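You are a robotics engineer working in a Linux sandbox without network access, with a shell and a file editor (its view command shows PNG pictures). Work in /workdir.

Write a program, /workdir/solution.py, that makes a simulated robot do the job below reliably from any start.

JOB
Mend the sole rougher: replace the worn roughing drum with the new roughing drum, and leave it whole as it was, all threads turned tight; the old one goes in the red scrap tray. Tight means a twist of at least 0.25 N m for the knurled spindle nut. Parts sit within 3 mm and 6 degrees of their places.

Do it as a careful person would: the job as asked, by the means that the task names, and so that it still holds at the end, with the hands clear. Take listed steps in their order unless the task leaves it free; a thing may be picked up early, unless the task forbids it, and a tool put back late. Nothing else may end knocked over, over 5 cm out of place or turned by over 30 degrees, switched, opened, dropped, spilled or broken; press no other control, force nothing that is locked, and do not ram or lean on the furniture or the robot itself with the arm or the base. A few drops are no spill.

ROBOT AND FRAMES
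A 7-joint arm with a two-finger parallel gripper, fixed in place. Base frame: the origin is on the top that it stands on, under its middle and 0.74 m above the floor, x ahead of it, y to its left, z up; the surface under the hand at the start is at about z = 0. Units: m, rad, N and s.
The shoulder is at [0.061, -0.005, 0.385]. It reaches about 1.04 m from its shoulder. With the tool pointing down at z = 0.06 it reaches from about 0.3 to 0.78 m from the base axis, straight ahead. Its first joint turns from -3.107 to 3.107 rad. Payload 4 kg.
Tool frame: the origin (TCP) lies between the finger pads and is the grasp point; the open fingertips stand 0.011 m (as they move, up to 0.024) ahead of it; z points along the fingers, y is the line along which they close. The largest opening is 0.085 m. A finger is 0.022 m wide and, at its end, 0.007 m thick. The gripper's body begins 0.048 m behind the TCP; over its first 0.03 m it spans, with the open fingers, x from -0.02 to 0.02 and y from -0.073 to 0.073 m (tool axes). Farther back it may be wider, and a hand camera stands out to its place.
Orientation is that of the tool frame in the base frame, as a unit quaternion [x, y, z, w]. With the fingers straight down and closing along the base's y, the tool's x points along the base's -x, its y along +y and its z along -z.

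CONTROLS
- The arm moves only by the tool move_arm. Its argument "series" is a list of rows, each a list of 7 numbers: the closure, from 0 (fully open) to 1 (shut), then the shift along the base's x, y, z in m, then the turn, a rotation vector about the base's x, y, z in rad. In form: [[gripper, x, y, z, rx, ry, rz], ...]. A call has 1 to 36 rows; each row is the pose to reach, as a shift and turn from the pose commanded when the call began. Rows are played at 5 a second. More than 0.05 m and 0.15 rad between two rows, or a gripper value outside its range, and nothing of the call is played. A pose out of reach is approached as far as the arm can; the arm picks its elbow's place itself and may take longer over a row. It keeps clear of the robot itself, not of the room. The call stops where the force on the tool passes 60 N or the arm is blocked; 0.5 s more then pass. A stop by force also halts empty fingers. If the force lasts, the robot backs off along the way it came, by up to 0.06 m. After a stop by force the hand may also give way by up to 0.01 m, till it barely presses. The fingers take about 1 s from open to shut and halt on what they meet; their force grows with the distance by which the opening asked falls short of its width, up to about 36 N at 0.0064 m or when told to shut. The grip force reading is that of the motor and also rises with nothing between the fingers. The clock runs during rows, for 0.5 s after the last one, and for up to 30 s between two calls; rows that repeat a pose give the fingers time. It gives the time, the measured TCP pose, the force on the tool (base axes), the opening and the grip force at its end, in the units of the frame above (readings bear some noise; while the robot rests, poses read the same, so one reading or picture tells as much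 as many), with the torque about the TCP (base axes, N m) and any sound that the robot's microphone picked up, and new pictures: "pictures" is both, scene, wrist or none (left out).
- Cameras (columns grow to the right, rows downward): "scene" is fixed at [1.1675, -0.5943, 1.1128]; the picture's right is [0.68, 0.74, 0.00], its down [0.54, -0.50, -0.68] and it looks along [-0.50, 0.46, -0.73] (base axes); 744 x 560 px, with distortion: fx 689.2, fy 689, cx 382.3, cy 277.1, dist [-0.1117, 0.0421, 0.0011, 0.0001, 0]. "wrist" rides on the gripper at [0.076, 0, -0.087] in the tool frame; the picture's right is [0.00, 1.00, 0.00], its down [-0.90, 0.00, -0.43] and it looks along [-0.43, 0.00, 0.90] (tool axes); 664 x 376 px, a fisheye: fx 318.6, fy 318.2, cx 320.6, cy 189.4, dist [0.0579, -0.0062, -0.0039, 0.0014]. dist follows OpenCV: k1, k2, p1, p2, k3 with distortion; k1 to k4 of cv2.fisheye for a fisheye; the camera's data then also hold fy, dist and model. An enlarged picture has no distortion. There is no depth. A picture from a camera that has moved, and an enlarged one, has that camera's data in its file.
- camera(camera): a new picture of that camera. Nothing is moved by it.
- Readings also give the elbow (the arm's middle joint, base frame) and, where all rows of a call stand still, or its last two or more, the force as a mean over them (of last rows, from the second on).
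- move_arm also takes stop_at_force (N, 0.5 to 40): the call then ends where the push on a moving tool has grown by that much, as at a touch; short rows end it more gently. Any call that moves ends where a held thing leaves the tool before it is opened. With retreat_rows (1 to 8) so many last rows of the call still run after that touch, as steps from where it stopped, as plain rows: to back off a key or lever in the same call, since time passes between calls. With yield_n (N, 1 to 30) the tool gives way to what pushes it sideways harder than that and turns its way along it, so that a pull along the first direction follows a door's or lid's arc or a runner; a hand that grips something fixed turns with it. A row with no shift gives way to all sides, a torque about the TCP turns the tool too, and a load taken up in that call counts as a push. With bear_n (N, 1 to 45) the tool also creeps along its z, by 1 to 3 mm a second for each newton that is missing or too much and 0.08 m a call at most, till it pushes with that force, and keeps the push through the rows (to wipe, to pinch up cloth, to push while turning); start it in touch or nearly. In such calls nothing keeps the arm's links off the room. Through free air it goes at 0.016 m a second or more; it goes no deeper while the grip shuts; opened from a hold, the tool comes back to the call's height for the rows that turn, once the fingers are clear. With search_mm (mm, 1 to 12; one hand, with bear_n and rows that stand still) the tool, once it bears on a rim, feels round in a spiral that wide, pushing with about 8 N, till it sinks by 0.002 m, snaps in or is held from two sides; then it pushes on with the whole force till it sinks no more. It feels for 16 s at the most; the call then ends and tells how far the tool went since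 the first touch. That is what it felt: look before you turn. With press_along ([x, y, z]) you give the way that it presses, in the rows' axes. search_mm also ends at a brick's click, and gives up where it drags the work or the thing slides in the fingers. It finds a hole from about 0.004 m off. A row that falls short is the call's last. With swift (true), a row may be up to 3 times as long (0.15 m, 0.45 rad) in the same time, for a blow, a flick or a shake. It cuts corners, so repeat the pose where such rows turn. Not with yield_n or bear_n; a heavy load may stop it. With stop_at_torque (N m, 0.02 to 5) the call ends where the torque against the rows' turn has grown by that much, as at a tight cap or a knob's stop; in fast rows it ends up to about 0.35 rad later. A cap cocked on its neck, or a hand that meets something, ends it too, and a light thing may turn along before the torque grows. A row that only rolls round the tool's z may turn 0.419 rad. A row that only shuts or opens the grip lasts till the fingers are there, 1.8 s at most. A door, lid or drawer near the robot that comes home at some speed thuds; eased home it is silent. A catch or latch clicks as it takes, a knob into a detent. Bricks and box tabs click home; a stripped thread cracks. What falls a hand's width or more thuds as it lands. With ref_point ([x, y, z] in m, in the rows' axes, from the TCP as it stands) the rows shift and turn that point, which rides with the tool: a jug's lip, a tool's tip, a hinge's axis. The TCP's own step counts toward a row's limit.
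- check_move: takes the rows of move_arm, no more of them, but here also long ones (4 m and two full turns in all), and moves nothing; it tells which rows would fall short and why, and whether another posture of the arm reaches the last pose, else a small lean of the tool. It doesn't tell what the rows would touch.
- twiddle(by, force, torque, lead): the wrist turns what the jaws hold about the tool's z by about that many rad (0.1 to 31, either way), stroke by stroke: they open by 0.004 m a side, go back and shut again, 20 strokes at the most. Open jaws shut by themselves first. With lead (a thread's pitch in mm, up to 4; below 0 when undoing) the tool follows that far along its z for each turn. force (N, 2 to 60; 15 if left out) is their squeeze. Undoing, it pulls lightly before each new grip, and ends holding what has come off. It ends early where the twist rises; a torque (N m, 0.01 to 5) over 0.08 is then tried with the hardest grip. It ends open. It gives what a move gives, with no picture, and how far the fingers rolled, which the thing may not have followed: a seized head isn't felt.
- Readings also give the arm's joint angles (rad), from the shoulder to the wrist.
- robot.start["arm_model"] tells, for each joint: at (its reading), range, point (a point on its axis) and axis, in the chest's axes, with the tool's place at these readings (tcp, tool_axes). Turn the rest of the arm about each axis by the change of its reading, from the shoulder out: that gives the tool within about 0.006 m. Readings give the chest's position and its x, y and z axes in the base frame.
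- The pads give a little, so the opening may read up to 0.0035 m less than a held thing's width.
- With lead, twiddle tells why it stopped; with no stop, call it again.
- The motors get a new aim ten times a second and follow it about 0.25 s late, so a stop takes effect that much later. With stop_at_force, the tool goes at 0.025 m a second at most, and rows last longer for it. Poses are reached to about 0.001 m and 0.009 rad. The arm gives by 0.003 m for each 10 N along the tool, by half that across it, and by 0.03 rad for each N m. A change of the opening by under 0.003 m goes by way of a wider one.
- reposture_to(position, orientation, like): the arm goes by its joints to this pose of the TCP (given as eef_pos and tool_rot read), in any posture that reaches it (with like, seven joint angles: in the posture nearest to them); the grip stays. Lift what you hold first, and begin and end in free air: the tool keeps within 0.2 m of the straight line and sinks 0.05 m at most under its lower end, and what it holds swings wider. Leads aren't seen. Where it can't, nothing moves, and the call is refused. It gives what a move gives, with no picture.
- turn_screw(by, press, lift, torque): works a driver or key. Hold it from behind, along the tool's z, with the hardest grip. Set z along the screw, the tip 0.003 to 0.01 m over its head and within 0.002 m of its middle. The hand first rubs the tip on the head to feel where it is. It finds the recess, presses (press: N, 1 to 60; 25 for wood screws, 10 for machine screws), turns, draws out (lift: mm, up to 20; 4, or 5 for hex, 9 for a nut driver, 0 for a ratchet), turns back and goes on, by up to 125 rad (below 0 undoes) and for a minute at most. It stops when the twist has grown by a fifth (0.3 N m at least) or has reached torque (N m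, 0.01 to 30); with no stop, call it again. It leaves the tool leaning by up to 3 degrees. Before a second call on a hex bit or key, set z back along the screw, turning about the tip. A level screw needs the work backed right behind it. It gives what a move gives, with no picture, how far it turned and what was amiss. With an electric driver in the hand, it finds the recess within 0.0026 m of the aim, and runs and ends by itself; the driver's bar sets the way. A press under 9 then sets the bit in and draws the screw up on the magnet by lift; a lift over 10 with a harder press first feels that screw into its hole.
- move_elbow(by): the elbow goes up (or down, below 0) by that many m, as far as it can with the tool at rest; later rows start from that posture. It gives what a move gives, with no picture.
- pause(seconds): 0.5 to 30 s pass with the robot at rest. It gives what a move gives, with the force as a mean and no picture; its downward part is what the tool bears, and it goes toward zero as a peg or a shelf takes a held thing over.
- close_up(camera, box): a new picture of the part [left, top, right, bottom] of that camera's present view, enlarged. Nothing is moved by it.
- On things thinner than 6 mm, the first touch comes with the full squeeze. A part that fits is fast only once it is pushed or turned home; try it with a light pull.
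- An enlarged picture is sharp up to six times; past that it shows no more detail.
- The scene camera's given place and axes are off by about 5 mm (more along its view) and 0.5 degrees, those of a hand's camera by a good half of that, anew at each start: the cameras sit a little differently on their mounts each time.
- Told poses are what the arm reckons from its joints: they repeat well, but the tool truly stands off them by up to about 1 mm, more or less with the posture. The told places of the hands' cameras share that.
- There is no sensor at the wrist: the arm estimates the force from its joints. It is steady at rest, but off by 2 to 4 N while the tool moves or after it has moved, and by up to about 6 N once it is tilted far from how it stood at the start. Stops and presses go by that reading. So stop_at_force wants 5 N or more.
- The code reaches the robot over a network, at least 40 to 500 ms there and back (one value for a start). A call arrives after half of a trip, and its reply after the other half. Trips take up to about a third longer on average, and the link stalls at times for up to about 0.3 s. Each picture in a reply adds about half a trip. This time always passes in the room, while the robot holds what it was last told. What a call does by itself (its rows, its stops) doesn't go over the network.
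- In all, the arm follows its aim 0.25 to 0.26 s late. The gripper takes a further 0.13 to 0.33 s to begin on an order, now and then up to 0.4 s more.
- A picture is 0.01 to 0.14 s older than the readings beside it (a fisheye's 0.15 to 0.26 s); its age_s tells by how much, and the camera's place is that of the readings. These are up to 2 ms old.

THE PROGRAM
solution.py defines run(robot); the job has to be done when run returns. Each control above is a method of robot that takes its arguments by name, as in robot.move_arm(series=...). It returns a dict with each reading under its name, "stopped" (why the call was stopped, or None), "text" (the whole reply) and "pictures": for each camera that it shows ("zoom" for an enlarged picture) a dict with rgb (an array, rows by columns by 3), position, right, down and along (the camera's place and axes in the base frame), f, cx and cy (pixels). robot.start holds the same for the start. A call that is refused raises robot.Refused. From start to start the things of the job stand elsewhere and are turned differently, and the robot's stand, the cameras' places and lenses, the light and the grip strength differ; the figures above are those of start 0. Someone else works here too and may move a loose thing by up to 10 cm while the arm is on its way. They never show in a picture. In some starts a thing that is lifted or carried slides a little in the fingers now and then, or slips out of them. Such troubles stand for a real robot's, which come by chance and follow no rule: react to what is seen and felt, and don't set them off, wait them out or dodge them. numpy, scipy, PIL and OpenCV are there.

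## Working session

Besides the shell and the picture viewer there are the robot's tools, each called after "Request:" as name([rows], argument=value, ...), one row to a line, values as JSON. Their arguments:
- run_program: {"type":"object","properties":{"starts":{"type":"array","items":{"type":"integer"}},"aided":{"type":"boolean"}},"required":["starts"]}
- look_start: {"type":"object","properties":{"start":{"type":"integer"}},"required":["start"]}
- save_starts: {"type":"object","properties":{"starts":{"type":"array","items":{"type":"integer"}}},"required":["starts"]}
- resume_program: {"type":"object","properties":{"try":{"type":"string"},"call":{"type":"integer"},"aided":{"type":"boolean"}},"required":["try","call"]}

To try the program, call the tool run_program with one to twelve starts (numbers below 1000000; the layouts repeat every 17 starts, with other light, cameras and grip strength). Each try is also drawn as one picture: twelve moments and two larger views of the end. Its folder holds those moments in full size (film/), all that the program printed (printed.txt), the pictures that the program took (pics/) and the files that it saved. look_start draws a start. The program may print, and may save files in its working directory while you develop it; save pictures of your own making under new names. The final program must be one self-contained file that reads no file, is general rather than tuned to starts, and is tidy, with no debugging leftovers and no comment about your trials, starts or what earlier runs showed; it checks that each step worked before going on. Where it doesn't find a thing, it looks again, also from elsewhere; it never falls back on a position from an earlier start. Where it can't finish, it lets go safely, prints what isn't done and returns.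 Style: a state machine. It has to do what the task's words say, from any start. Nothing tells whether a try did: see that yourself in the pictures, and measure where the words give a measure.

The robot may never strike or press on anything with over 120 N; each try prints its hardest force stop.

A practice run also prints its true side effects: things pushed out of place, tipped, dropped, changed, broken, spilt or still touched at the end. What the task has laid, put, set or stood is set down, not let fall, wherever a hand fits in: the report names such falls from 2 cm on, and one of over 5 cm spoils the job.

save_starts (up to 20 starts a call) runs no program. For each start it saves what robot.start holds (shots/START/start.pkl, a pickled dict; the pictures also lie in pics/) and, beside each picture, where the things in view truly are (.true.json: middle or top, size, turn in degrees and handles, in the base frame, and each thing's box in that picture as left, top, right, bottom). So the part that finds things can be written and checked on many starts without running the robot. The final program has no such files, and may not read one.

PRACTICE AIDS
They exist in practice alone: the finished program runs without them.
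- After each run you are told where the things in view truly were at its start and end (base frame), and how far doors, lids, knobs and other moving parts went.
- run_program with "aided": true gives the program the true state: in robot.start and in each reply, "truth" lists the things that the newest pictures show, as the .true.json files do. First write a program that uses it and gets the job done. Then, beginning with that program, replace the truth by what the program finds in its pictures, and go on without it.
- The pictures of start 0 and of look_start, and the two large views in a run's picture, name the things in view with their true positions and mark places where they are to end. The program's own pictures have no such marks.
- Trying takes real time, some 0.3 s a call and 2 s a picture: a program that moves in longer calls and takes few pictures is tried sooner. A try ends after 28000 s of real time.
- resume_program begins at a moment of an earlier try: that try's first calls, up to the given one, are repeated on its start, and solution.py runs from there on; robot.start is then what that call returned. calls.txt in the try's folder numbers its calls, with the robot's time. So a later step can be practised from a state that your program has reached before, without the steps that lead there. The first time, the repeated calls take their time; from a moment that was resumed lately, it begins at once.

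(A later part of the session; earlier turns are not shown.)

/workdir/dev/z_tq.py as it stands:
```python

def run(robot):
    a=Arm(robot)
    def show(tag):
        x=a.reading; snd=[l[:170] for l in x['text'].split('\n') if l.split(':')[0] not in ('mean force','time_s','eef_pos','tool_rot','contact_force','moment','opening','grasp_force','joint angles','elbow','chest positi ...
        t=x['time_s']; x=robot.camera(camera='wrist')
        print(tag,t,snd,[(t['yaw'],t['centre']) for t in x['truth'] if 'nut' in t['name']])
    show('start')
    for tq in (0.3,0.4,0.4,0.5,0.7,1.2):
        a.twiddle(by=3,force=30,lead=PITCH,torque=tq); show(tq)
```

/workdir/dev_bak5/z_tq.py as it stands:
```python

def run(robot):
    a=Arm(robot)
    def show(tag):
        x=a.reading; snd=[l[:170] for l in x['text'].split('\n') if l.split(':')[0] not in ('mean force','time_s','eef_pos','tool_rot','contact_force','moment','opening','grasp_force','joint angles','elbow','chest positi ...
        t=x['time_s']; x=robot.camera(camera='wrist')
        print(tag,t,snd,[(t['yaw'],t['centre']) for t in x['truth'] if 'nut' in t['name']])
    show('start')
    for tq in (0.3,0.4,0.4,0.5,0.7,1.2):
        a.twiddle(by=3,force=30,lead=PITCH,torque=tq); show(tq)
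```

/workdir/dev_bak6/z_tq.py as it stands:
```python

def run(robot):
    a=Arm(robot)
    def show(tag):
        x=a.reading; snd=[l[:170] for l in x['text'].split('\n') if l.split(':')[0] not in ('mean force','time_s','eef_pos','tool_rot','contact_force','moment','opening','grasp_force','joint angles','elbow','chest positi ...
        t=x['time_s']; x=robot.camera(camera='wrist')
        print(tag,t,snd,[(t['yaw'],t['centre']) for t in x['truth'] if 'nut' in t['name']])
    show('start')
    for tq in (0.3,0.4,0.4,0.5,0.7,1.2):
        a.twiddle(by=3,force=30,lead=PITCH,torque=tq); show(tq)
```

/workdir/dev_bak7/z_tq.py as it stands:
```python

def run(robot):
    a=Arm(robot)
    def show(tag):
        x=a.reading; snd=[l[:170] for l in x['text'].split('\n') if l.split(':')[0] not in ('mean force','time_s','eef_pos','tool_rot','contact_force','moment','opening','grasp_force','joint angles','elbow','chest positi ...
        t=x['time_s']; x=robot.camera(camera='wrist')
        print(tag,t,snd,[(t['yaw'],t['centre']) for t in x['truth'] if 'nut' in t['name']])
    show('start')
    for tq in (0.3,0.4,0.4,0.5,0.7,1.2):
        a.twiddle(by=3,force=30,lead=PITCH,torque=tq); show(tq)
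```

```bash
cd /workdir && cat dev/e_job.py
```

```text
# ---------------------------------------------------------------- the parts and how they are held

Hold = collections.namedtuple("Hold", "centre width floor headings")
Grasp = collections.namedtuple("Grasp", "cost tool pose hold")
ALL_ROUND = np.arange(24) * np.pi / 12
SQUEEZE = 0.0055
PITCH, THREAD_START = 1.75, 0.138
SNUG, FIRM = 0.35, 1.2  # twists at which screwing stops; the fingers slip on the nut before the second one
TILT_RANGE, MOST_TILT = (-0.8, 1.05), 1.4


@dataclasses.dataclass(eq=False)
class Part:
    name: str
    shape: Shape
    seat: float  # height of its foot on the machine
    holds: list  # the usual one first; the fingertips keep above a hold's floor
    period: float = 0.0  # the least turn about its axis after which it looks the same; 0 for a round part
    tilt: float = 0.0  # the hand's usual tilt, which keeps the palm off the spindle
    reversible: bool = False


HANDLE = [Hold((0, 0.012, 0.137), 0.014, 0.130, (0, np.pi)),
          Hold((0, 0.012, 0.137), 0.042, 0.130, (np.pi / 2, -np.pi / 2))]
SIDE_WALLS = [Hold((0.051 * side, -0.003, z), 0.0048, z - 0.008, np.array([0.5, -0.5]) * np.pi - 0.28 * side)
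              for side in (1, -1) for z in (0.075, 0.095)]
guard = Part("guard", GUARD, GUARD_SEAT, HANDLE + SIDE_WALLS, 2 * np.pi)
nut = Part("spindle nut", NUT, 0.128, [Hold((0, 0, 0.011), 0.036, 0.003, ALL_ROUND)], np.pi / 5)
flange = Part("clamp flange", FLANGE, 0.116, [Hold((0, 0, 0.006), 0.0405, 0.002, ALL_ROUND)], reversible=True)
brush = Part("brass brush", BRUSH, 0.092, [Hold((0, 0, 0.018), 0.0343, 0.0135, ALL_ROUND),
                                           Hold((0, 0, 0.006), 0.070, 0.002, ALL_ROUND)])
spacer = Part("spacer", SPACER, 0.078, [Hold((0, 0, 0.007), 0.0285, 0.002, ALL_ROUND)], reversible=True)
worn_drum, new_drum = (
    Part(name, shape, 0.042, [Hold((0, 0, 0.018), 0.0507, 0.005, ALL_ROUND)], tilt=0.61, reversible=True)
    for name, shape in (("worn drum", WORN_DRUM), ("new drum", NEW_DRUM)))

ASIDE, IN_TRAY, SEATED = "laid aside", "put in the scrap tray", "fitted to the machine"
STACK = [spacer, brush, flange, nut, guard]
STEPS = [*((part, ASIDE) for part in reversed(STACK)), (worn_drum, IN_TRAY),
         *((part, SEATED) for part in [new_drum, *STACK])]

LEVEL = (0.01, 0.01, 0.001, 0, 0, 0.15)
LOOSE = (0.01, 0.01, 0.01, 0.15, 0.15, 0.15)
GRIPPED = (0.001, 0.001, 0.002, 0.015, 0.015, 0.1)
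GLIMPSED, SEEN, PLAIN = 0.33, 0.42, 0.51  # ratings of a sighting
BENCH = np.mgrid[-0.45:0.45:0.01, -0.32:0.2:0.01, :1].squeeze(-1).T  # spots on the table, in the machine's frame


def hand_on(hold, heading, tilt):
    """The tool's pose in the frame of a part that it grips."""
    tool = frame(hold.centre) @ backed(hand_pose((0, 0, 0), heading, tilt), fingertip(hold.width) - hold.width / 7)
    return raised(tool, hold.floor - lowest_fingertip(tool, hold)) if abs(tilt) < 1.1 else tool


def admits(hold, heading, tilt):
    """The guard's side walls can be pinched only through its open front, under its lid."""
    _, inwards, upwards = hand_pose((0, 0, 0), heading, tilt)[:3, 2]
    return hold.centre[0] == 0 or inwards > 0.6 and hold.centre[2] - 0.03 * upwards / inwards < 0.107


def opening_for(hold):
    return min(WIDEST, hold.width + 0.018)


def lowest_fingertip(tool, hold):
    corners = [(x, y, fingertip(hold.width)) for x in (-0.011, 0.011) for y in (-hold.width / 2, hold.width / 2)]
    return apply(tool, corners)[:, 2].min()


def bottom_of(part, pose):
    return apply(pose, part.shape.points)[:, 2].min()


def turned_over(part, pose):
    return pose @ frame(part.shape.middle, (np.pi, 0, 0)) @ frame(-part.shape.middle)


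def swivelled(pose, pivot, turn):
    return frame(pivot, turn) @ frame(-pivot) @ pose


def stances(part, leans, level):
    """The ways in which a part may rest on a level, at some leans of its axis, with its middle over the origin."""
    poses = []
    for lean in leans:
        if part.reversible and lean > np.pi / 2:
            continue
        steep = abs(np.sin(lean)) < 0.01
        rolls = np.arange(8) * np.pi / 4 if part is guard and not steep else [0]
        period = part.period if steep else np.pi if part.reversible and lean == np.pi / 2 else 2 * np.pi
        for turn, roll in itertools.product(turns_of(part.shape, period), rolls):
            pose = turn @ frame(turn=(0, lean, 0)) @ upright(0, 0, 0, roll) @ frame(-part.shape.middle)
            poses.append(raised(pose, level - bottom_of(part, pose)))
    return poses


# ---------------------------------------------------------------- the job

State = enum.Enum("State", "SURVEY CHOOSE APPROACH GRASP UNSCREW SLIDE_OFF SLIDE_ON LIFT CARRY LOWER SCREW RELEASE "
                           "HUNT GIVE_UP FINISH DONE")


class Mending:
    """The state machine: each state is the method of its name, and gives the next state."""

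    def __init__(self, robot):
        self.arm = Arm(robot)
        self.steps = list(STEPS)
        self.machine = self.tray = self.leaflet = None
        self.scene_shift = np.eye(4)
        self.spots = self.room = None  # places on the table, and how much bare table lies round each
        self.places = {}  # where each part was last seen or put
        self.grip = self.held = None  # the chosen grasp, and the part's pose in the tool frame while it is held
        self.goal = self.setting = None  # where the held part is going, and the pose that it is to have there
        self.failures = []  # tool poses that did not work in this step
        self.troubles, self.tight = 0, False
        self.fallen = self.examined = False  # what has befallen the part since it was last gripped

    @property
    def part(self):
        return self.steps[0][0]

    def run(self):
        state = State.SURVEY
        while state is not State.DONE:
            try:
                state = getattr(self, state.name.lower())()
            except (Setback, self.arm.robot.Refused) as setback:
                state = self.recover(state, setback)

    def recover(self, state, setback):
        print(f"{state.name.lower()} ({self.part.name if self.steps else 'end'}): {setback}")
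        self.troubles += 1
        if state in (State.GIVE_UP, State.FINISH):
            return State.FINISH if state is State.GIVE_UP else State.DONE
        if isinstance(setback, Dropped):
            self.places[self.part], self.held, self.fallen = self.arm.tool @ self.held, None, True
        if isinstance(setback, Hindered) and state in (State.APPROACH, State.GRASP):
            self.failures.append(self.grip.tool)
        if self.troubles > 10:
            return State.GIVE_UP
        if state is State.SURVEY:
            return State.SURVEY
        return State.HUNT if self.held is None else State.LIFT

    # ------------------------------------------------------------ what is where

    def bodies(self, without=None):
        fixed = [(BASE, self.machine), (SPINDLE, self.machine), (WALLS, self.machine), (ROBOT_STAND, np.eye(4)),
                 (TRAY_WALLS, self.tray), (LEAFLET_STAND, self.leaflet)]
        loose = [(part.shape, pose) for part, pose in self.places.items() if part is not without]
        return [(shape, pose) for shape, pose in fixed + loose if pose is not None]

    def on_axis(self, pose):
        return apart(pose, self.machine) < 0.005 and pose[2, 3] > 0.025 and lean_of(pose) < 0.3

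    def achieved(self, part, goal):
        pose = self.places[part]
        if goal == IN_TRAY:
            middle = apply(inverse(self.tray) @ pose, part.shape.middle)
            return np.abs(middle[:2]).max() < 0.045 and middle[2] < 0.036
        if goal == ASIDE:
            cramped = self.fallen and self.room_at(pose[None, :3, 3], part)[0] < -0.025
            return lean_of(pose) < 0.1 and pose[2, 3] < 0.003 and not cramped
        seat = raised(self.machine, part.seat)
        turned = abs(wrap(yaw_of(pose) - yaw_of(seat))) if part is guard else 0
        return (np.linalg.norm(pose[:3, 3] - seat[:3, 3]) < 0.003 and max(lean_of(pose), turned) < 0.07
                and (self.tight or part is not nut))

    def room_at(self, spots, part):
        """By how much the part, stood on each spot, would leave more room than the fingers need."""
        others = [body for body in self.bodies(part) if body[0] is not GUARD] + [(TRAY, self.tray)]
        room = distance_to(others, spots * (1, 1, 0) + 0.003 * UP)
        if part is not guard and guard in self.places:
            room = np.minimum(room, np.linalg.norm(spots[:, :2] - self.places[guard][:2, 3], axis=1) - 0.09)
        return room - self.footprint(part)

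    @staticmethod
    def footprint(part):
        return 0.085 if part is guard else part.shape.points[:, 0].max() + 0.03

    def parking_spots(self, part):
        """Free places in easy reach and off the table's edge, with their costs; the tall guard keeps off the work."""
        def away(place):
            return np.linalg.norm(self.spots[:, :2] - place[:2], axis=1)

        room = np.minimum(self.room - self.footprint(part), self.room_at(self.spots, part))
        reach, way = away(SHOULDER), away(self.machine[:, 3])
        merit = np.interp(room, (-0.1, 0, 0.015), (-3, 0, 0.15)) + np.minimum(self.room, 0.09)
        inwards = np.minimum(apply(inverse(self.machine), self.spots)[:, 1], 0)
        if part is guard:
            work = np.minimum(away(self.tray[:, 3]), away(self.places[new_drum][:, 3]))
            merit += inwards + 0.5 * np.minimum(work, 0.2) - 0.3 * np.abs(way - 0.3)
        else:
            merit += 0.4 * inwards - 0.3 * way
        near = 0.27 if part is guard else 0.3
        merit -= np.interp(reach, (0, near, near + 0.07, 0.62, 0.68, 1), (6, 0.2, 0, 0, 0.2, 6))
        for _ in range(10):
            spot = self.spots[merit.argmax()]
            yield frame(spot), -3 * merit.max()
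            merit[away(spot) < (0.08 if part is guard else 0.04)] = -np.inf

    def table_votes(self, view):
        """For each spot: 1 where the view shows bare table, -2 where it shows something else, 0 where it is hidden."""
        pixels = view.project(self.spots)
        seen = look_up(view.open, pixels) * ~hidden_by(self.bodies(), view.pose[:3, 3], self.spots)
        return seen * (3.0 * (look_up(view.colours, pixels) >> list(COLOURS).index("table") & 1) - 2)

    def balance(self, camera, views):
        """Finds a camera's colour cast and exposure from the way that it shows the table."""
        rgb = np.vstack([look_up(view.image, view.project(self.spots))[self.table_votes(view) > 0] for view in views])
        if len(rgb) > 50:
            self.arm.gains[camera] = TABLE_RGB / np.percentile(rgb, 40, axis=0)
        for view in views:
            view.sort_colours(self.arm.gains[camera])

    def map_table(self, views):
        """Finds how much bare table lies round each spot."""
        bare = sum(map(self.table_votes, views)).reshape(BENCH.shape[:2]) > 0
        self.room = 0.01 * cv2.distanceTransform(np.pad(np.uint8(bare), 1), cv2.DIST_L2, 5)[1:-1, 1:-1].ravel()

    # ------------------------------------------------------------ looking

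    def travel(self, target):
        load = np.zeros((0, 3)) if self.held is None else apply(self.held, self.part.shape.points[::5])
        self.arm.travel(target, ON_TABLE + self.bodies(), load)

    def look_over(self, position, height, roll, cameras="wrist"):
        """A picture of a place from above, with the hand leant and drawn back no more than reach and room demand."""
        above, options = hand_pose((*position[:2], height), azimuth(position) + roll), []
        for lean, axis, back in itertools.product((0, 0.25, 0.5, 0.75), circle(1, 8), (0, 0.1, 0.2)):
            tool = backed(swivelled(above, position * (1, 1, 0), np.r_[lean * axis, 0]), back)
            options.append((strain(tool) + 10 * lean + 40 * back, tool))
        for cost, tool in sorted(options, key=lambda option: option[0]):
            if cost < np.inf and gaps([tool], hand_spheres(WIDEST), ON_TABLE + self.bodies()).min() > 0.04:
                self.travel(tool)
                return self.arm.look(cameras)
        raise Hindered("there is no view of the place")

    def scene_view(self):
        view = self.arm.view("scene")
        view.pose = self.scene_shift @ view.pose
        return view

    def look_about(self, first):
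        """Pictures from above one place on the bench after another, beginning with the given one."""
        if self.machine is None:
            way = first[:2] - SHOULDER[:2]
            places = [np.r_[SHOULDER[:2] + reach * way / np.linalg.norm(way), 0] for reach in (0.3, 0.55)]
        else:
            grid = apply(self.machine, list(itertools.product((-0.4, -0.14, 0.14, 0.42), (-0.1, 0.22), [0])))
            reach = np.linalg.norm((grid - SHOULDER)[:, :2], axis=1)
            places = sorted(grid[(reach > 0.2) & (reach < 0.9)], key=lambda place: np.linalg.norm(place - first))
        for place in [first, *places]:
            with contextlib.suppress(Hindered):
                views = [self.look_over(place, 0.38, -1.2), self.look_over(place, 0.38, 1.2, "both")]
                yield place, views + [self.scene_view()]

    def find_machine(self):
        def batches():
            yield [self.arm.view(camera) for camera in ("scene", "wrist") if camera in self.arm.reading["pictures"]]
            yield from (views for _, views in self.look_about(self.arm.aim[:3, 3]))

        for views in batches():
            sighting = best_of(search(MACHINE, [view], turns_of(MACHINE), SHOULDER, 0.85, LEVEL) for view in views)
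            if sighting.rating > SEEN:
                return sighting.pose
        raise Setback("the machine is nowhere to be seen")

    def calibrate(self, views):
        """Finds the machine's exact pose together with the error of the wrist camera's mount."""
        stance = upright(0, 0, 0, yaw_of(self.machine))
        seeming = [search(MACHINE, [view], [stance], self.machine[:3, 3], 0.02, LEVEL) for view in views]
        if min(sighting.rating for sighting in seeming) < 0.25:
            raise Setback("the machine does not show from all sides")
        places = np.array([sighting.pose[:3, 3] * (1, 1, 0) for sighting in seeming])
        axes = np.array([np.hstack([np.eye(3), -view.pose[:3, :3]]) for view in views])
        solved = np.linalg.solve(np.einsum("vij,vik->jk", axes, axes) + np.diag([0, 0, 9, 0.1, 0.1, 0.1]),
                                 np.einsum("vij,vi->j", axes, places))
        for view in views:
            view.pose = view.pose @ frame(solved[3:])
        start = upright(*solved[:2], 0, yaw_of(seeming[0].pose))
        sighting = fit(MACHINE, start, views, (0.003, 0.003, 0.0003, 0, 0, 0.03), (),
                       (0.004,) * 3 + (0.006,) * 3, (6, 5, 4, 3, 2, 2))
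        if sighting.rating < SEEN:
            raise Setback("the views of the machine do not agree")
        for view in views:
            view.pose = view.pose @ sighting.mount
        self.machine, self.arm.mount = sighting.pose, self.arm.mount @ frame(solved[3:]) @ sighting.mount
< truncated lines 292-506 >
... ASIDE and fit_for_goal else [], []
        for self.goal, place, cost in choices + [(ASIDE, *spot) for spot in self.parking_spots(part)]:
            best = self.best_setting(place, self.grip.hold, self.placing)
            if best is not None:
                options.append(best._replace(cost=best.cost + cost))
                if self.goal != ASIDE or best.cost < 2:
                    break
        if not options:
            raise Setback("there is no place to put it")
        _, tool, self.setting, _ = min(options, key=lambda option: option.cost)
        return tool

    def side_way(self, spot):
        """The guard's poses on its way from the machine towards a spot: round the spindle just over the pins, and off
        through its open front. Carried so low, it cannot fall far."""
        ways, bodies = [], self.bodies()
        for yaw in wrap(ALL_ROUND):
            way = [self.machine @ upright(0, 0, guard.seat + 0.03, turn) for turn in np.linspace(0, yaw, 8)]
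            way.append(way[-1] @ frame((0, 0.14, 0)))
            tools = way @ inverse(self.held)
            cost = max(map(strain, tools)) + 3 * apart(way[-1], spot)
            gap = min(distance_to(bodies, apply(way[-1], GUARD.points)).min(),
                      gaps(tools, hand_spheres(self.arm.width), bodies).min())
            if gap > 0.01 and cost < np.inf:
                ways.append((cost, way))
        if not ways:
            raise Setback("there is no room beside the machine")
        return np.array(min(ways, key=lambda option: option[0])[1])

    def hover_height(self, place):
        """How far over its place a part has to be before it may move sideways."""
        clear = max(0.0, SPINDLE_TOP + (0.03 if self.part is guard else 0.02) - place[2, 3])
        return clear if apart(place, self.machine) < 0.06 else min(clear, 0.055)

    # ------------------------------------------------------------ the states

    def survey(self):
        self.machine, self.places = None, {}
        self.machine = self.find_machine()
        self.places = {guard: raised(self.machine, guard.seat)}
        middle = self.machine[:3, 3]
        tour = ((0.38, -np.pi / 2), (0.26, -np.pi / 2), (0.26, 0), (0.26, np.pi / 2), (0.38, np.pi / 2))
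        views = [*(self.look_over(middle, *stop) for stop in tour), self.look_over(middle, 0.38, 0, "both")]
        self.calibrate(views)
        self.places = {part: raised(self.machine, part.seat) for part in [worn_drum, *STACK]}
        self.spots = apply(self.machine, BENCH.reshape(-1, 3))
        scene, wide = self.arm.view("scene"), [views[0], *views[4:]]
        self.balance("wrist", views)
        self.balance("scene", [scene])
        stance = upright(0, 0, 0, yaw_of(self.machine))
        seeming = search(MACHINE, [scene], [stance], middle, 0.03, LEVEL)
        if seeming.rating > SEEN:
            self.scene_shift = self.machine @ inverse(seeming.pose)
            wide.append(self.scene_view())
        behind = apply(self.machine, (0, 0.25, 0))
        leaflet = search(LEAFLET, wide, [upright(0, 0, 0, yaw) @ stance for yaw in np.arange(-0.56, 0.6, 0.07)],
                         behind, 0.35, LEVEL, self.bodies())
        self.leaflet = leaflet.pose if leaflet.rating > 0.25 else None
        self.tray = self.find_on_table("scrap tray", TRAY, turns_of(TRAY, np.pi / 2), wide, middle)
        self.places[new_drum] = self.find_on_table(new_drum.name, NEW_DRUM, [np.eye(4)], wide, middle)
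        self.map_table(views)
        return State.CHOOSE

    def choose(self):
        """Goes on to the first step that is not done; what has fallen into its place is set down there again."""
        while self.steps and self.achieved(*self.steps[0]):
            if self.fallen and self.steps[0][1] != ASIDE and self.troubles < 6:
                break
            self.steps.pop(0)
            self.troubles, self.failures, self.fallen, self.examined = 0, [], False, False
        return State.APPROACH if self.steps else State.FINISH

    def approach(self):
        """Comes down on a loose part in two stages and looks at each, as it may be moved meanwhile."""
        part = self.part
        for _ in range(5):
            self.plan_grasp()
            self.arm.width = opening_for(self.grip.hold)
            if self.on_axis(self.places[part]):
                self.travel(backed(self.grip.tool, 0.04 + max(0.0, SPINDLE_TOP - self.grip.tool[2, 3])))
                return State.GRASP
            self.travel(backed(self.grip.tool, 0.12))
            if self.home_in(0.12, 0.01) and self.home_in(0.04, 0.004):
                return State.GRASP
            self.arm.line(backed(self.grip.tool, 0.12))
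        raise Setback("it does not keep still")

    def home_in(self, distance, tolerance):
        """Looks from behind the grasp; tells whether the part is near where it was, and if so corrects the grasp."""
        part = self.part
        self.arm.line(backed(self.grip.tool, distance))
        believed, sighting = self.places[part], self.sight(self.arm.look())
        if self.examined and sighting.rating < PLAIN:  # one poor view does not outweigh those from three sides
            return True
        if sighting.rating < SEEN:
            raise Setback("it is not where it was")
        self.places[part] = found = self.settled(sighting.pose)
        pivot, moved = (apply(pose, part.shape.middle) for pose in (believed, found))
        swing = np.cross(believed[:3, 2], found[:3, 2]) * np.sign(believed[:3, 2] @ found[:3, 2])
        swing = turn_between(believed, found) if part is guard else swing
        change = shifted(swivelled(np.eye(4), pivot, swing), moved - pivot)
        if np.linalg.norm((moved - pivot)[:2]) > tolerance or np.linalg.norm(swing) > 0.2:
            return False
        self.grip = self.grip._replace(tool=change @ self.grip.tool, pose=change @ self.grip.pose)
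        return True

    def grasp(self):
        tool, hold = self.grip.tool, self.grip.hold
        self.arm.line(backed(tool, 0.03))
        if self.arm.press_to(tool, 8) and np.linalg.norm((self.arm.aim - tool)[:3, 3]) > 0.002:
            self.failures.append(tool)
            raise Setback("the fingers have met something")
        if self.part is nut and self.on_axis(self.grip.pose):
            return State.UNSCREW
        self.close_on(hold.width - SQUEEZE, inverse(tool) @ self.grip.pose)
        if self.part is guard and not self.on_axis(self.grip.pose):
            return State.SLIDE_ON
        return State.SLIDE_OFF if self.part is guard and not self.troubles else State.LIFT

    def close_on(self, width, held):
        self.arm.set_fingers(width)
        if abs(self.arm.reading["opening"] - self.grip.hold.width) > 0.004:
            self.failures.append(self.grip.tool)
            raise Setback("the fingers have not closed on it")
        self.arm.held_width, self.held, self.fallen, self.examined = self.grip.hold.width, held, False, False
        del self.places[self.part]

    def unscrew(self):
        self.tight, options = False, {}
        for _ in range(5):
            why = self.arm.twiddle(by=-25, force=20, lead=-0.85 * PITCH, **options)
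            if "come off" in why:
                self.close_on(self.grip.hold.width - 0.0072, inverse(self.grip.tool) @ self.grip.pose)
                unwound = raised(self.grip.tool, self.arm.aim[2, 3] + 0.004 - self.grip.tool[2, 3])
                self.arm.travel(unwound, ON_TABLE)
                return State.LIFT
            options = {"torque": 1.5} if why else {}
        raise Setback("it does not come off")

    def slide_off(self):
        self.plan_setting()
        way = self.side_way(self.setting)
        self.arm.line(way[0] @ inverse(self.held), 0.015)
        self.measure_held(self.arm.look())
        *turning, outside = way @ inverse(self.held)
        self.arm.follow(steps_through([self.arm.aim, *turning]))
        self.slide_to(outside)
        return State.CARRY

    def slide_on(self):
        """Brings the guard on from the side, unless it has to be stood on the table first."""
        self.lift()
        self.plan_setting()
        if self.goal != SEATED:
            return State.CARRY
        way = self.side_way(self.grip.pose)[::-1]
        self.travel(way[0] @ inverse(self.held))
        self.measure_held(self.arm.look())
        outside, *turning = way @ inverse(self.held)
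        self.arm.line(outside)
        self.slide_to(turning[0])
        self.arm.follow(steps_through([self.arm.aim, *turning]))
        self.measure_held(self.arm.look())
        return State.LOWER

    def slide_to(self, tool):
        if self.arm.press_to(tool, 8) and apart(self.arm.aim, tool) > 0.011:
            raise Setback("it has met something")

    def lift(self):
        pose = self.arm.aim @ self.held
        foot = frame((*pose[:2, 3], bottom_of(self.part, pose)))
        self.arm.line(raised(self.arm.aim, self.hover_height(foot)), 0.015)
        return State.CARRY

    def carry(self):
        """Takes the part over its place, and looks at how it is held and, at the tray, where that now stands."""
        for _ in range(5):
            tool = self.plan_setting()
            if self.goal != IN_TRAY:
                self.travel(raised(tool, self.hover_height(self.setting)))
                self.measure_held(self.arm.look())
                if np.linalg.norm(turn_between(tool, self.placing(self.setting))) < 0.08:
                    return State.LOWER
                continue
            self.travel(raised(tool, 0.14))
            for height in (0.14, 0.06):
                self.arm.line(raised(self.placing(self.setting), height))
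                view = self.arm.look()
                self.measure_held(view)
                before, self.tray = self.tray, self.sight_tray(view)
                self.setting[:2, 3] = self.tray[:2, 3]
                if apart(before, self.tray) > 0.01:
                    break
            else:
                return State.LOWER
        raise Setback("it, or its place, does not keep still")

    def sight_tray(self, view):
        turns, around = turns_of(TRAY, np.pi / 2), self.tray[:3, 3]
        others = [body for body in self.bodies() if body[0] is not TRAY_WALLS]
        others.append((self.part.shape, self.arm.tool @ self.held))
        sighting = best_of([fit(TRAY, self.tray, [view], LEVEL, others),
                            search(TRAY, [view], turns, around, 0.13, LEVEL, others)])
        return sighting.pose if sighting.rating > SEEN else self.find_on_table("scrap tray", TRAY, turns, [], around)

    def lower(self):
        """Lowers the part till it rests, and makes sure that it has come all the way down."""
        part, fitting = self.part, self.goal == SEATED
        rest = THREAD_START if part is nut and fitting else self.setting[2, 3]
        tool = raised(self.placing(self.setting), rest - self.setting[2, 3])
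        self.arm.line(raised(tool, min(0.015 + fitting * (SPINDLE_TOP - rest), (self.arm.aim - tool)[2, 3])))
        for _ in range(4):
            if not self.arm.press_to(raised(tool, -0.009), 12 if fitting else 8):
                break
            short = self.arm.aim[2, 3] - tool[2, 3]
            if short > 0.0025 and self.measure_held(self.arm.look()) > GLIMPSED:
                short = bottom_of(part, self.arm.tool @ self.held) - rest
            if short < (0.003 if fitting else 0.008):
                return State.SCREW if part is nut and fitting else State.RELEASE
            if not fitting:
                break
            self.arm.feel_down()
            tool = shifted(tool, (self.arm.aim - tool)[:3, 3] * (1, 1, 0))
        self.failures.append(tool)
        raise Setback("it has not come to rest in its place")

    def screw(self):
        """Feels the nut into the mouth of the thread, so that it stays on when the fingers let go between strokes."""
        self.arm.feel_down()
        start, why = self.arm.aim[2, 3], ""
        self.held, self.arm.held_width, self.places[nut] = None, None, self.setting
        while not why and start - self.arm.aim[2, 3] < SPINDLE_TOP - nut.seat + 0.002:
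            why = self.arm.twiddle(by=25, force=30, lead=PITCH, torque=SNUG)
        self.tight = "torque asked for" in why and start - self.arm.aim[2, 3] > 0.003
        if self.tight:
            self.arm.twiddle(by=2, force=60, torque=FIRM)
        return State.RELEASE

    def release(self):
        """Lets go, backs off and looks at where the part has come to lie."""
        part = self.part
        toppling = self.held is not None and lean_of(self.arm.aim @ self.held) > 0.3
        self.places[part], self.held = self.setting, None
        self.arm.set_fingers(self.grip.hold.width + 0.014)
        self.arm.line(backed(self.arm.aim, 0.07), 0.015)
        if toppling:
            return State.HUNT
        sighting = self.sight(self.arm.look())
        if sighting.rating < SEEN:
            raise Setback("it is not seen where it was put")
        self.places[part] = self.settled(sighting.pose) if self.goal != IN_TRAY else sighting.pose
        if self.goal == self.steps[0][1] and not self.achieved(*self.steps[0]):
            raise Setback("it does not sit as it should")
        return State.CHOOSE

    def hunt(self):
        """Follows up the leads to a part whose place is in doubt, till one of them is beyond doubt."""
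        part, found = self.part, []
        self.arm.set_fingers(max(self.arm.width, self.arm.reading["opening"] + 0.012))
        self.arm.rise(min(0.3, self.arm.aim[2, 3] + 0.07))
        lost = self.places[part][:3, 3]
        self.places[part] = frame(lost * (1, 1, 0)) if part is guard else self.places[part]
        self.arm.width = WIDEST
        for pose in self.leads(lost):
            with contextlib.suppress(Hindered):
                found.append(self.examine(pose))
            if best_of(found).rating > PLAIN:
                break
        if best_of(found).rating < (PLAIN if part is guard else SEEN):
            print(f"The {part.name} is nowhere to be seen.")
            return State.GIVE_UP
        self.places[part], self.examined = self.settled(best_of(found).pose), True
        return State.CHOOSE

    def give_up(self):
        """Sets down whatever is still held."""
        if self.held is not None:
            self.steps.insert(0, (self.part, ASIDE))
            try:
                for state in (self.lift, self.carry, self.lower, self.release):
                    state()
            finally:
                self.steps.pop(0)
        return State.FINISH

    def finish(self):
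        for part, goal in self.steps:
            print(f"Not done: the {part.name} is not {goal}.")
        if not self.steps:
            print("The sole rougher is mended.")
        self.arm.set_fingers(max(self.arm.width, self.arm.reading["opening"] + 0.012))
        self.arm.rise(0.34)
        return State.DONE


def run(robot):
    Mending(robot).run()
```

```bash
cd /workdir && cat build.sh && ./build.sh dev/z_tq.py 2>&1 | tail -3; tail -15 solution.py
```

```text
#!/bin/bash
cd /workdir/dev; cat a_base.py b_shapes.py c_sight.py d_arm.py e_job.py > ../solution.py
for f in "$@"; do cat $f.py >> ../solution.py; done
cd ..; python3 -c "import runpy; runpy.run_path('solution.py')"
cat: dev/z_tq.py.py: No such file or directory
                self.steps.pop(0)
        return State.FINISH

    def finish(self):
        for part, goal in self.steps:
            print(f"Not done: the {part.name} is not {goal}.")
        if not self.steps:
            print("The sole rougher is mended.")
        self.arm.set_fingers(max(self.arm.width, self.arm.reading["opening"] + 0.012))
        self.arm.rise(0.34)
        return State.DONE


def run(robot):
    Mending(robot).run()
```

```bash
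cd /workdir && ./build.sh z_tq && tail -12 solution.py; ls runs | tail -5; sed -n 1,3p runs/049_start607/calls.txt
```

```text
def run(robot):
    Mending(robot).run()

def run(robot):
    a=Arm(robot)
    def show(tag):
        x=a.reading; snd=[l[:170] for l in x['text'].split('\n') if l.split(':')[0] not in ('mean force','time_s','eef_pos','tool_rot','contact_force','moment','opening','grasp_force','joint angles','elbow','chest position','chest axes') and not l.startswith('joints allow')]
        t=x['time_s']; x=robot.camera(camera='wrist')
        print(tag,t,snd,[(t['yaw'],t['centre']) for t in x['truth'] if 'nut' in t['name']])
    show('start')
    for tq in (0.3,0.4,0.4,0.5,0.7,1.2):
        a.twiddle(by=3,force=30,lead=PITCH,torque=tq); show(tq)
049_start607
049_start608
049_start609
049_start610
049_start611
1 4.0 s move_arm
2 6.4 s move_arm
3 7.5 s move_arm
```

Request:
resume_program(try="049_start607", call=224, aided=true)

```text
start 607: the program ran to its end; ended at 1028 s after 13 calls; force stops 0; side effects: none; picture: runs/050_start607/film.png
truly, at the start (base frame, m): new roughing drum middle [0.538, -0.026, 0.018], turned 121.0 degrees; brass brush middle [0.32, 0.145, 0.104], turned 0.0 degrees; clamp flange middle [0.32, 0.145, 0.122], turned 0.0 degrees; spindle guard middle [0.32, 0.158, 0.107], turned 0.0 degrees; knurled spindle nut middle [0.32, 0.145, 0.137], turned 0.0 degrees; worn roughing drum middle [0.32, 0.145, 0.06], turned 0.0 degrees; red scrap tray top [0.541, 0.121, 0.004], turned -9.0 degrees
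truly, at the end (base frame, m): new roughing drum middle [0.32, 0.145, 0.06], turned -151.0 degrees; brass brush middle [0.319, 0.145, 0.104], turned -8.0 degrees; clamp flange middle [0.32, 0.145, 0.122], turned -10.0 degrees; spindle guard middle [0.66, 0.269, 0.073], turned 0.0 degrees; knurled spindle nut middle [0.32, 0.145, 0.137], turned 102.0 degrees; worn roughing drum middle [0.54, 0.119, 0.022], turned -135.0 degrees; red scrap tray top [0.541, 0.122, 0.004], turned -9.0 degrees; leaflet middle [0.239, 0.359, 0.133], turned -6.0 degrees; red scrap tray middle [0.541, 0.122, 0.02], turned -9.0 degrees
start 905.8 ['fingers rolled: 2.007', 'strokes: 3'] [(107.0, [0.32, 0.145, 0.137])]
0.3 919.8 ['fingers rolled: 0.227', 'strokes: 2', 'stopped: the twist at the wrist rose to the torque asked for'] [(107.0, [0.32, 0.145, 0.137])]
0.4 942.1 ['fingers rolled: 0.017', 'strokes: 2', 'stopped: the twist at the wrist rose to the torque asked for'] [(107.0, [0.32, 0.145, 0.137])]
0.4 955.4 ['fingers rolled: 0.017', 'strokes: 2', 'stopped: the twist at the wrist rose to the torque asked for'] [(107.0, [0.32, 0.145, 0.137])]
0.5 968.5 ['fingers rolled: 0.017', 'strokes: 2', 'stopped: the twist at the wrist rose to the torque asked for'] [(107.0, [0.32, 0.145, 0.137])]
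0.7 1007.7 ['fingers rolled: 2.286', 'strokes: 5', 'stopped: it turns too hard, or the strokes slip, at about 0.66 N m'] [(103.0, [0.32, 0.145, 0.137])]
1.2 1027.6 ['fingers rolled: 3.002', 'strokes: 3'] [(102.0, [0.32, 0.145, 0.137])]
```

```bash
cd /workdir && ./build.sh && cmp solution.py dev/solution_049.py && echo same
```

```text
same
```

Request:
run_program(starts=[612,613,614,615,616,617,618,619,620,621,622,623])

```text
start 612: the program ran to its end; ended at 946 s after 266 calls; force stops 0; side effects: none; picture: runs/051_start612/film.png
truly, at the start (base frame, m): new roughing drum middle [0.633, -0.118, 0.018], turned -74.0 degrees; brass brush middle [0.47, -0.005, 0.104], turned 0.0 degrees; clamp flange middle [0.47, -0.005, 0.122], turned 0.0 degrees; spindle guard middle [0.47, 0.008, 0.107], turned 0.0 degrees; knurled spindle nut middle [0.47, -0.005, 0.137], turned 0.0 degrees; worn roughing drum middle [0.47, -0.005, 0.06], turned 0.0 degrees; red scrap tray top [0.72, 0.052, 0.004], turned 14.0 degrees; leaflet middle [0.484, 0.279, 0.133], turned 3.0 degrees
truly, at the end (base frame, m): new roughing drum middle [0.47, -0.005, 0.06], turned 107.0 degrees; brass brush middle [0.469, -0.005, 0.104], turned -2.0 degrees; clamp flange middle [0.469, -0.005, 0.122], turned -2.0 degrees; spindle guard middle [0.47, 0.008, 0.107], turned 0.0 degrees; knurled spindle nut middle [0.47, -0.005, 0.137], turned 150.0 degrees; worn roughing drum middle [0.719, 0.053, 0.022], turned 30.0 degrees; red scrap tray top [0.721, 0.052, 0.004], turned 14.0 degrees; leaflet middle [0.484, 0.279, 0.133], turned 3.0 degrees; red scrap tray middle [0.721, 0.052, 0.02], turned 14.0 degrees
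lift (spindle nut): it has left the fingers
The sole rougher is mended.

start 613: the program ran to its end; ended at 852 s after 237 calls; force stops 0; side effects: none; picture: runs/051_start613/film.png
truly, at the start (base frame, m): new roughing drum middle [0.505, -0.136, 0.018], turned -64.0 degrees; brass brush middle [0.37, -0.005, 0.104], turned 0.0 degrees; clamp flange middle [0.37, -0.005, 0.122], turned 0.0 degrees; spindle guard middle [0.37, 0.008, 0.107], turned 0.0 degrees; knurled spindle nut middle [0.37, -0.005, 0.137], turned 0.0 degrees; worn roughing drum middle [0.37, -0.005, 0.06], turned 0.0 degrees; red scrap tray top [0.742, -0.086, 0.004], turned 27.0 degrees; leaflet middle [0.36, 0.201, 0.133], turned 2.0 degrees
truly, at the end (base frame, m): new roughing drum middle [0.37, -0.005, 0.06], turned -11.0 degrees; brass brush middle [0.37, -0.005, 0.104], turned -1.0 degrees; clamp flange middle [0.369, -0.005, 0.122], turned -6.0 degrees; spindle guard middle [0.37, 0.008, 0.107], turned 0.0 degrees; knurled spindle nut middle [0.37, -0.005, 0.137], turned 144.0 degrees; worn roughing drum middle [0.741, -0.086, 0.022], turned -150.0 degrees; red scrap tray top [0.743, -0.086, 0.004], turned 27.0 degrees; leaflet middle [0.36, 0.201, 0.133], turned 2.0 degrees
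The sole rougher is mended.

start 614: the program ran to its end; ended at 884 s after 231 calls; force stops 0; side effects: none; picture: runs/051_start614/film.png
truly, at the start (base frame, m): new roughing drum middle [0.466, -0.184, 0.018], turned 53.0 degrees; brass brush middle [0.37, -0.055, 0.104], turned 0.0 degrees; clamp flange middle [0.37, -0.055, 0.122], turned 0.0 degrees; spindle guard middle [0.37, -0.042, 0.107], turned 0.0 degrees; knurled spindle nut middle [0.37, -0.055, 0.137], turned 0.0 degrees; worn roughing drum middle [0.37, -0.055, 0.06], turned 0.0 degrees; red scrap tray top [0.64, -0.065, 0.004], turned 23.0 degrees
truly, at the end (base frame, m): new roughing drum middle [0.37, -0.055, 0.06], turned 81.0 degrees; brass brush middle [0.37, -0.055, 0.104], turned -43.0 degrees; clamp flange middle [0.371, -0.055, 0.122], turned 120.0 degrees; spindle guard middle [0.37, -0.042, 0.107], turned 0.0 degrees; knurled spindle nut middle [0.37, -0.055, 0.137], turned 117.0 degrees; worn roughing drum middle [0.64, -0.065, 0.022], turned 135.0 degrees; red scrap tray top [0.641, -0.065, 0.004], turned 23.0 degrees; leaflet middle [0.371, 0.216, 0.133], turned 0.0 degrees; red scrap tray middle [0.641, -0.065, 0.02], turned 23.0 degrees
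The sole rougher is mended.

start 615: the program ran to its end; ended at 850 s after 228 calls; force stops 0; side effects: none; picture: runs/051_start615/film.png
truly, at the start (base frame, m): new roughing drum middle [0.43, 0.142, 0.018], turned -99.0 degrees; brass brush middle [0.53, 0.005, 0.104], turned -180.0 degrees; clamp flange middle [0.53, 0.005, 0.122], turned -180.0 degrees; spindle guard middle [0.53, -0.008, 0.107], turned 180.0 degrees; knurled spindle nut middle [0.53, 0.005, 0.137], turned -180.0 degrees; worn roughing drum middle [0.53, 0.005, 0.06], turned -180.0 degrees; red scrap tray top [0.327, 0.002, 0.004], turned 167.0 degrees; leaflet middle [0.467, -0.277, 0.133], turned -165.0 degrees; red scrap tray middle [0.327, 0.002, 0.02], turned 167.0 degrees
truly, at the end (base frame, m): new roughing drum middle [0.53, 0.006, 0.06], turned -83.0 degrees; brass brush middle [0.53, 0.005, 0.104], turned 178.0 degrees; clamp flange middle [0.53, 0.005, 0.122], turned 178.0 degrees; spindle guard middle [0.53, -0.008, 0.107], turned 180.0 degrees; knurled spindle nut middle [0.53, 0.005, 0.137], turned -39.0 degrees; worn roughing drum middle [0.328, 0.004, 0.022], turned -150.0 degrees; red scrap tray top [0.327, 0.001, 0.004], turned 167.0 degrees; leaflet middle [0.467, -0.277, 0.133], turned -165.0 degrees; red scrap tray middle [0.327, 0.001, 0.02], turned 167.0 degrees
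The sole rougher is mended.

start 616: the program ran to its end; ended at 1002 s after 254 calls; force stops 0; side effects: none; picture: runs/051_start616/film.png
truly, at the start (base frame, m): new roughing drum middle [0.329, 0.013, 0.018], turned -68.0 degrees; brass brush middle [0.48, -0.145, 0.104], turned -180.0 degrees; clamp flange middle [0.48, -0.145, 0.122], turned -180.0 degrees; spindle guard middle [0.48, -0.158, 0.107], turned 180.0 degrees; knurled spindle nut middle [0.48, -0.145, 0.137], turned -180.0 degrees; worn roughing drum middle [0.48, -0.145, 0.06], turned -180.0 degrees; red scrap tray top [0.238, -0.232, 0.004], turned 165.0 degrees
truly, at the end (base frame, m): new roughing drum middle [0.48, -0.145, 0.06], turned -112.0 degrees; brass brush middle [0.48, -0.145, 0.104], turned 163.0 degrees; clamp flange middle [0.48, -0.145, 0.122], turned 177.0 degrees; spindle guard middle [0.481, -0.158, 0.107], turned -180.0 degrees; knurled spindle nut middle [0.48, -0.145, 0.137], turned -36.0 degrees; worn roughing drum middle [0.238, -0.233, 0.022], turned 120.0 degrees; red scrap tray top [0.238, -0.232, 0.004], turned 165.0 degrees; leaflet middle [0.611, -0.367, 0.133], turned 171.0 degrees; red scrap tray middle [0.238, -0.232, 0.02], turned 165.0 degrees
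slide_on (guard): it has left the fingers
The sole rougher is mended.

start 617: the program ran to its end; ended at 863 s after 229 calls; force stops 0; side effects: none; picture: runs/051_start617/film.png
truly, at the start (base frame, m): new roughing drum middle [0.202, -0.403, 0.018], turned -38.0 degrees; brass brush middle [0.005, -0.53, 0.104], turned 90.0 degrees; clamp flange middle [0.005, -0.53, 0.122], turned 90.0 degrees; spindle guard middle [-0.008, -0.53, 0.107], turned 90.0 degrees; knurled spindle nut middle [0.005, -0.53, 0.137], turned 90.0 degrees; worn roughing drum middle [0.005, -0.53, 0.06], turned 90.0 degrees; red scrap tray top [0.01, -0.33, 0.004], turned 100.0 degrees
truly, at the end (base frame, m): new roughing drum middle [0.005, -0.53, 0.06], turned -141.0 degrees; brass brush middle [0.005, -0.53, 0.104], turned 89.0 degrees; clamp flange middle [0.005, -0.53, 0.122], turned 17.0 degrees; spindle guard middle [-0.008, -0.53, 0.107], turned 90.0 degrees; knurled spindle nut middle [0.005, -0.53, 0.137], turned -124.0 degrees; worn roughing drum middle [0.012, -0.33, 0.022], turned -105.0 degrees; red scrap tray top [0.01, -0.329, 0.004], turned 100.0 degrees; leaflet middle [-0.24, -0.649, 0.133], turned 81.0 degrees; red scrap tray middle [0.01, -0.329, 0.02], turned 100.0 degrees
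The sole rougher is mended.

start 618: the program ran to its end; ended at 889 s after 244 calls; force stops 0; side effects: none; picture: runs/051_start618/film.png
truly, at the start (base frame, m): new roughing drum middle [0.564, -0.364, 0.018], turned 69.0 degrees; brass brush middle [0.42, -0.205, 0.104], turned 0.0 degrees; clamp flange middle [0.42, -0.205, 0.122], turned 0.0 degrees; spindle guard middle [0.42, -0.192, 0.107], turned 0.0 degrees; knurled spindle nut middle [0.42, -0.205, 0.137], turned 0.0 degrees; worn roughing drum middle [0.42, -0.205, 0.06], turned 0.0 degrees; red scrap tray top [0.616, -0.127, 0.004], turned 36.0 degrees
truly, at the end (base frame, m): new roughing drum middle [0.42, -0.205, 0.06], turned -113.0 degrees; brass brush middle [0.419, -0.205, 0.104], turned -7.0 degrees; clamp flange middle [0.42, -0.205, 0.122], turned -97.0 degrees; spindle guard middle [0.42, -0.192, 0.107], turned 0.0 degrees; knurled spindle nut middle [0.42, -0.205, 0.137], turned 125.0 degrees; worn roughing drum middle [0.616, -0.127, 0.022], turned -30.0 degrees; red scrap tray top [0.617, -0.127, 0.004], turned 36.0 degrees; red scrap tray middle [0.617, -0.127, 0.02], turned 36.0 degrees; leaflet middle [0.495, 0.122, 0.133], turned -3.0 degrees
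The sole rougher is mended.

start 619: the program ran to its end; ended at 924 s after 270 calls; force stops 0; side effects: none; picture: runs/051_start619/film.png
truly, at the start (base frame, m): new roughing drum middle [0.384, 0.068, 0.018], turned 172.0 degrees; brass brush middle [0.42, -0.055, 0.104], turned 0.0 degrees; clamp flange middle [0.42, -0.055, 0.122], turned 0.0 degrees; spindle guard middle [0.42, -0.042, 0.107], turned 0.0 degrees; knurled spindle nut middle [0.42, -0.055, 0.137], turned 0.0 degrees; worn roughing drum middle [0.42, -0.055, 0.06], turned 0.0 degrees; red scrap tray top [0.653, -0.039, 0.004], turned 168.0 degrees; leaflet middle [0.444, 0.276, 0.133], turned 1.0 degrees; red scrap tray middle [0.653, -0.039, 0.02], turned 168.0 degrees
truly, at the end (base frame, m): new roughing drum middle [0.42, -0.055, 0.06], turned 110.0 degrees; brass brush middle [0.42, -0.055, 0.104], turned -1.0 degrees; clamp flange middle [0.42, -0.055, 0.122], turned -1.0 degrees; spindle guard middle [0.42, -0.042, 0.107], turned 0.0 degrees; knurled spindle nut middle [0.42, -0.055, 0.137], turned 135.0 degrees; worn roughing drum middle [0.651, -0.041, 0.022], turned 90.0 degrees; red scrap tray top [0.654, -0.039, 0.004], turned 168.0 degrees; red scrap tray middle [0.654, -0.039, 0.02], turned 168.0 degrees; leaflet middle [0.444, 0.276, 0.133], turned 1.0 degrees
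lift (brass brush): it has left the fingers
slide_on (guard): it has left the fingers
The sole rougher is mended.

start 620: the program ran to its end; ended at 881 s after 225 calls; force stops 0; side effects: none; picture: runs/051_start620/film.png
truly, at the start (base frame, m): new roughing drum middle [0.493, -0.186, 0.018], turned 62.0 degrees; brass brush middle [0.37, -0.055, 0.104], turned 0.0 degrees; clamp flange middle [0.37, -0.055, 0.122], turned 0.0 degrees; spindle guard middle [0.37, -0.042, 0.107], turned 0.0 degrees; knurled spindle nut middle [0.37, -0.055, 0.137], turned 0.0 degrees; worn roughing drum middle [0.37, -0.055, 0.06], turned 0.0 degrees; red scrap tray top [0.687, -0.109, 0.004], turned -142.0 degrees; red scrap tray middle [0.687, -0.109, 0.02], turned -142.0 degrees
truly, at the end (base frame, m): new roughing drum middle [0.37, -0.055, 0.06], turned 115.0 degrees; brass brush middle [0.37, -0.055, 0.104], turned -3.0 degrees; clamp flange middle [0.37, -0.055, 0.122], turned -3.0 degrees; spindle guard middle [0.37, -0.042, 0.107], turned 0.0 degrees; knurled spindle nut middle [0.37, -0.055, 0.137], turned 133.0 degrees; worn roughing drum middle [0.685, -0.11, 0.022], turned -120.0 degrees; red scrap tray top [0.687, -0.11, 0.004], turned -142.0 degrees; leaflet middle [0.34, 0.198, 0.133], turned 10.0 degrees
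The sole rougher is mended.

start 621: the program ran to its end; ended at 881 s after 269 calls; force stops 0; side effects: none; picture: runs/051_start621/film.png
truly, at the start (base frame, m): new roughing drum middle [0.393, -0.175, 0.018], turned -88.0 degrees; brass brush middle [0.37, -0.055, 0.104], turned 0.0 degrees; clamp flange middle [0.37, -0.055, 0.122], turned 0.0 degrees; spindle guard middle [0.37, -0.042, 0.107], turned 0.0 degrees; knurled spindle nut middle [0.37, -0.055, 0.137], turned 0.0 degrees; worn roughing drum middle [0.37, -0.055, 0.06], turned 0.0 degrees; red scrap tray top [0.582, -0.178, 0.004], turned 177.0 degrees
truly, at the end (base frame, m): new roughing drum middle [0.37, -0.055, 0.06], turned -44.0 degrees; brass brush middle [0.37, -0.055, 0.104], turned 1.0 degrees; clamp flange middle [0.369, -0.055, 0.122], turned -1.0 degrees; spindle guard middle [0.37, -0.042, 0.107], turned 0.0 degrees; knurled spindle nut middle [0.37, -0.055, 0.137], turned 130.0 degrees; worn roughing drum middle [0.588, -0.187, 0.022], turned -76.0 degrees; red scrap tray top [0.59, -0.186, 0.004], turned 176.0 degrees; leaflet middle [0.461, 0.164, 0.133], turned 6.0 degrees; red scrap tray middle [0.59, -0.186, 0.02], turned 176.0 degrees
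slide_on (guard): it has left the fingers
The sole rougher is mended.

start 622: the program ran to its end; ended at 929 s after 248 calls; force stops 0; side effects: none; picture: runs/051_start622/film.png
truly, at the start (base frame, m): new roughing drum middle [0.62, -0.01, 0.018], turned 159.0 degrees; brass brush middle [0.32, 0.145, 0.104], turned 0.0 degrees; clamp flange middle [0.32, 0.145, 0.122], turned 0.0 degrees; spindle guard middle [0.32, 0.158, 0.107], turned 0.0 degrees; knurled spindle nut middle [0.32, 0.145, 0.137], turned 0.0 degrees; worn roughing drum middle [0.32, 0.145, 0.06], turned 0.0 degrees; red scrap tray top [0.6, 0.207, 0.004], turned 19.0 degrees; leaflet middle [0.183, 0.385, 0.133], turned -18.0 degrees; red scrap tray middle [0.6, 0.207, 0.02], turned 19.0 degrees
truly, at the end (base frame, m): new roughing drum middle [0.32, 0.144, 0.06], turned -96.0 degrees; brass brush middle [0.32, 0.145, 0.104], turned -6.0 degrees; clamp flange middle [0.32, 0.145, 0.122], turned -1.0 degrees; spindle guard middle [0.32, 0.158, 0.107], turned 0.0 degrees; knurled spindle nut middle [0.32, 0.145, 0.137], turned 145.0 degrees; worn roughing drum middle [0.599, 0.206, 0.022], turned 53.0 degrees; red scrap tray top [0.602, 0.207, 0.004], turned 19.0 degrees; leaflet middle [0.183, 0.385, 0.133], turned -18.0 degrees; red scrap tray middle [0.602, 0.207, 0.02], turned 19.0 degrees
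lift (worn drum): it has left the fingers
The sole rougher is mended.

start 623: the program ran to its end; ended at 914 s after 235 calls; force stops 0; side effects: none; picture: runs/051_start623/film.png
truly, at the start (base frame, m): new roughing drum middle [0.814, -0.196, 0.018], turned 143.0 degrees; brass brush middle [0.42, -0.155, 0.104], turned 0.0 degrees; clamp flange middle [0.42, -0.155, 0.122], turned 0.0 degrees; spindle guard middle [0.42, -0.142, 0.107], turned 0.0 degrees; knurled spindle nut middle [0.42, -0.155, 0.137], turned 0.0 degrees; worn roughing drum middle [0.42, -0.155, 0.06], turned 0.0 degrees; red scrap tray top [0.597, -0.209, 0.004], turned 179.0 degrees; leaflet middle [0.453, 0.07, 0.133], turned -18.0 degrees
truly, at the end (base frame, m): new roughing drum middle [0.42, -0.155, 0.06], turned -8.0 degrees; brass brush middle [0.42, -0.155, 0.104], turned 5.0 degrees; clamp flange middle [0.42, -0.155, 0.122], turned 5.0 degrees; spindle guard middle [0.42, -0.143, 0.107], turned 0.0 degrees; knurled spindle nut middle [0.42, -0.155, 0.137], turned 171.0 degrees; worn roughing drum middle [0.596, -0.21, 0.022], turned -59.0 degrees; red scrap tray top [0.599, -0.209, 0.004], turned 179.0 degrees; leaflet middle [0.453, 0.07, 0.133], turned -18.0 degrees; red scrap tray middle [0.599, -0.209, 0.02], turned 179.0 degrees
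The sole rougher is mended.
```

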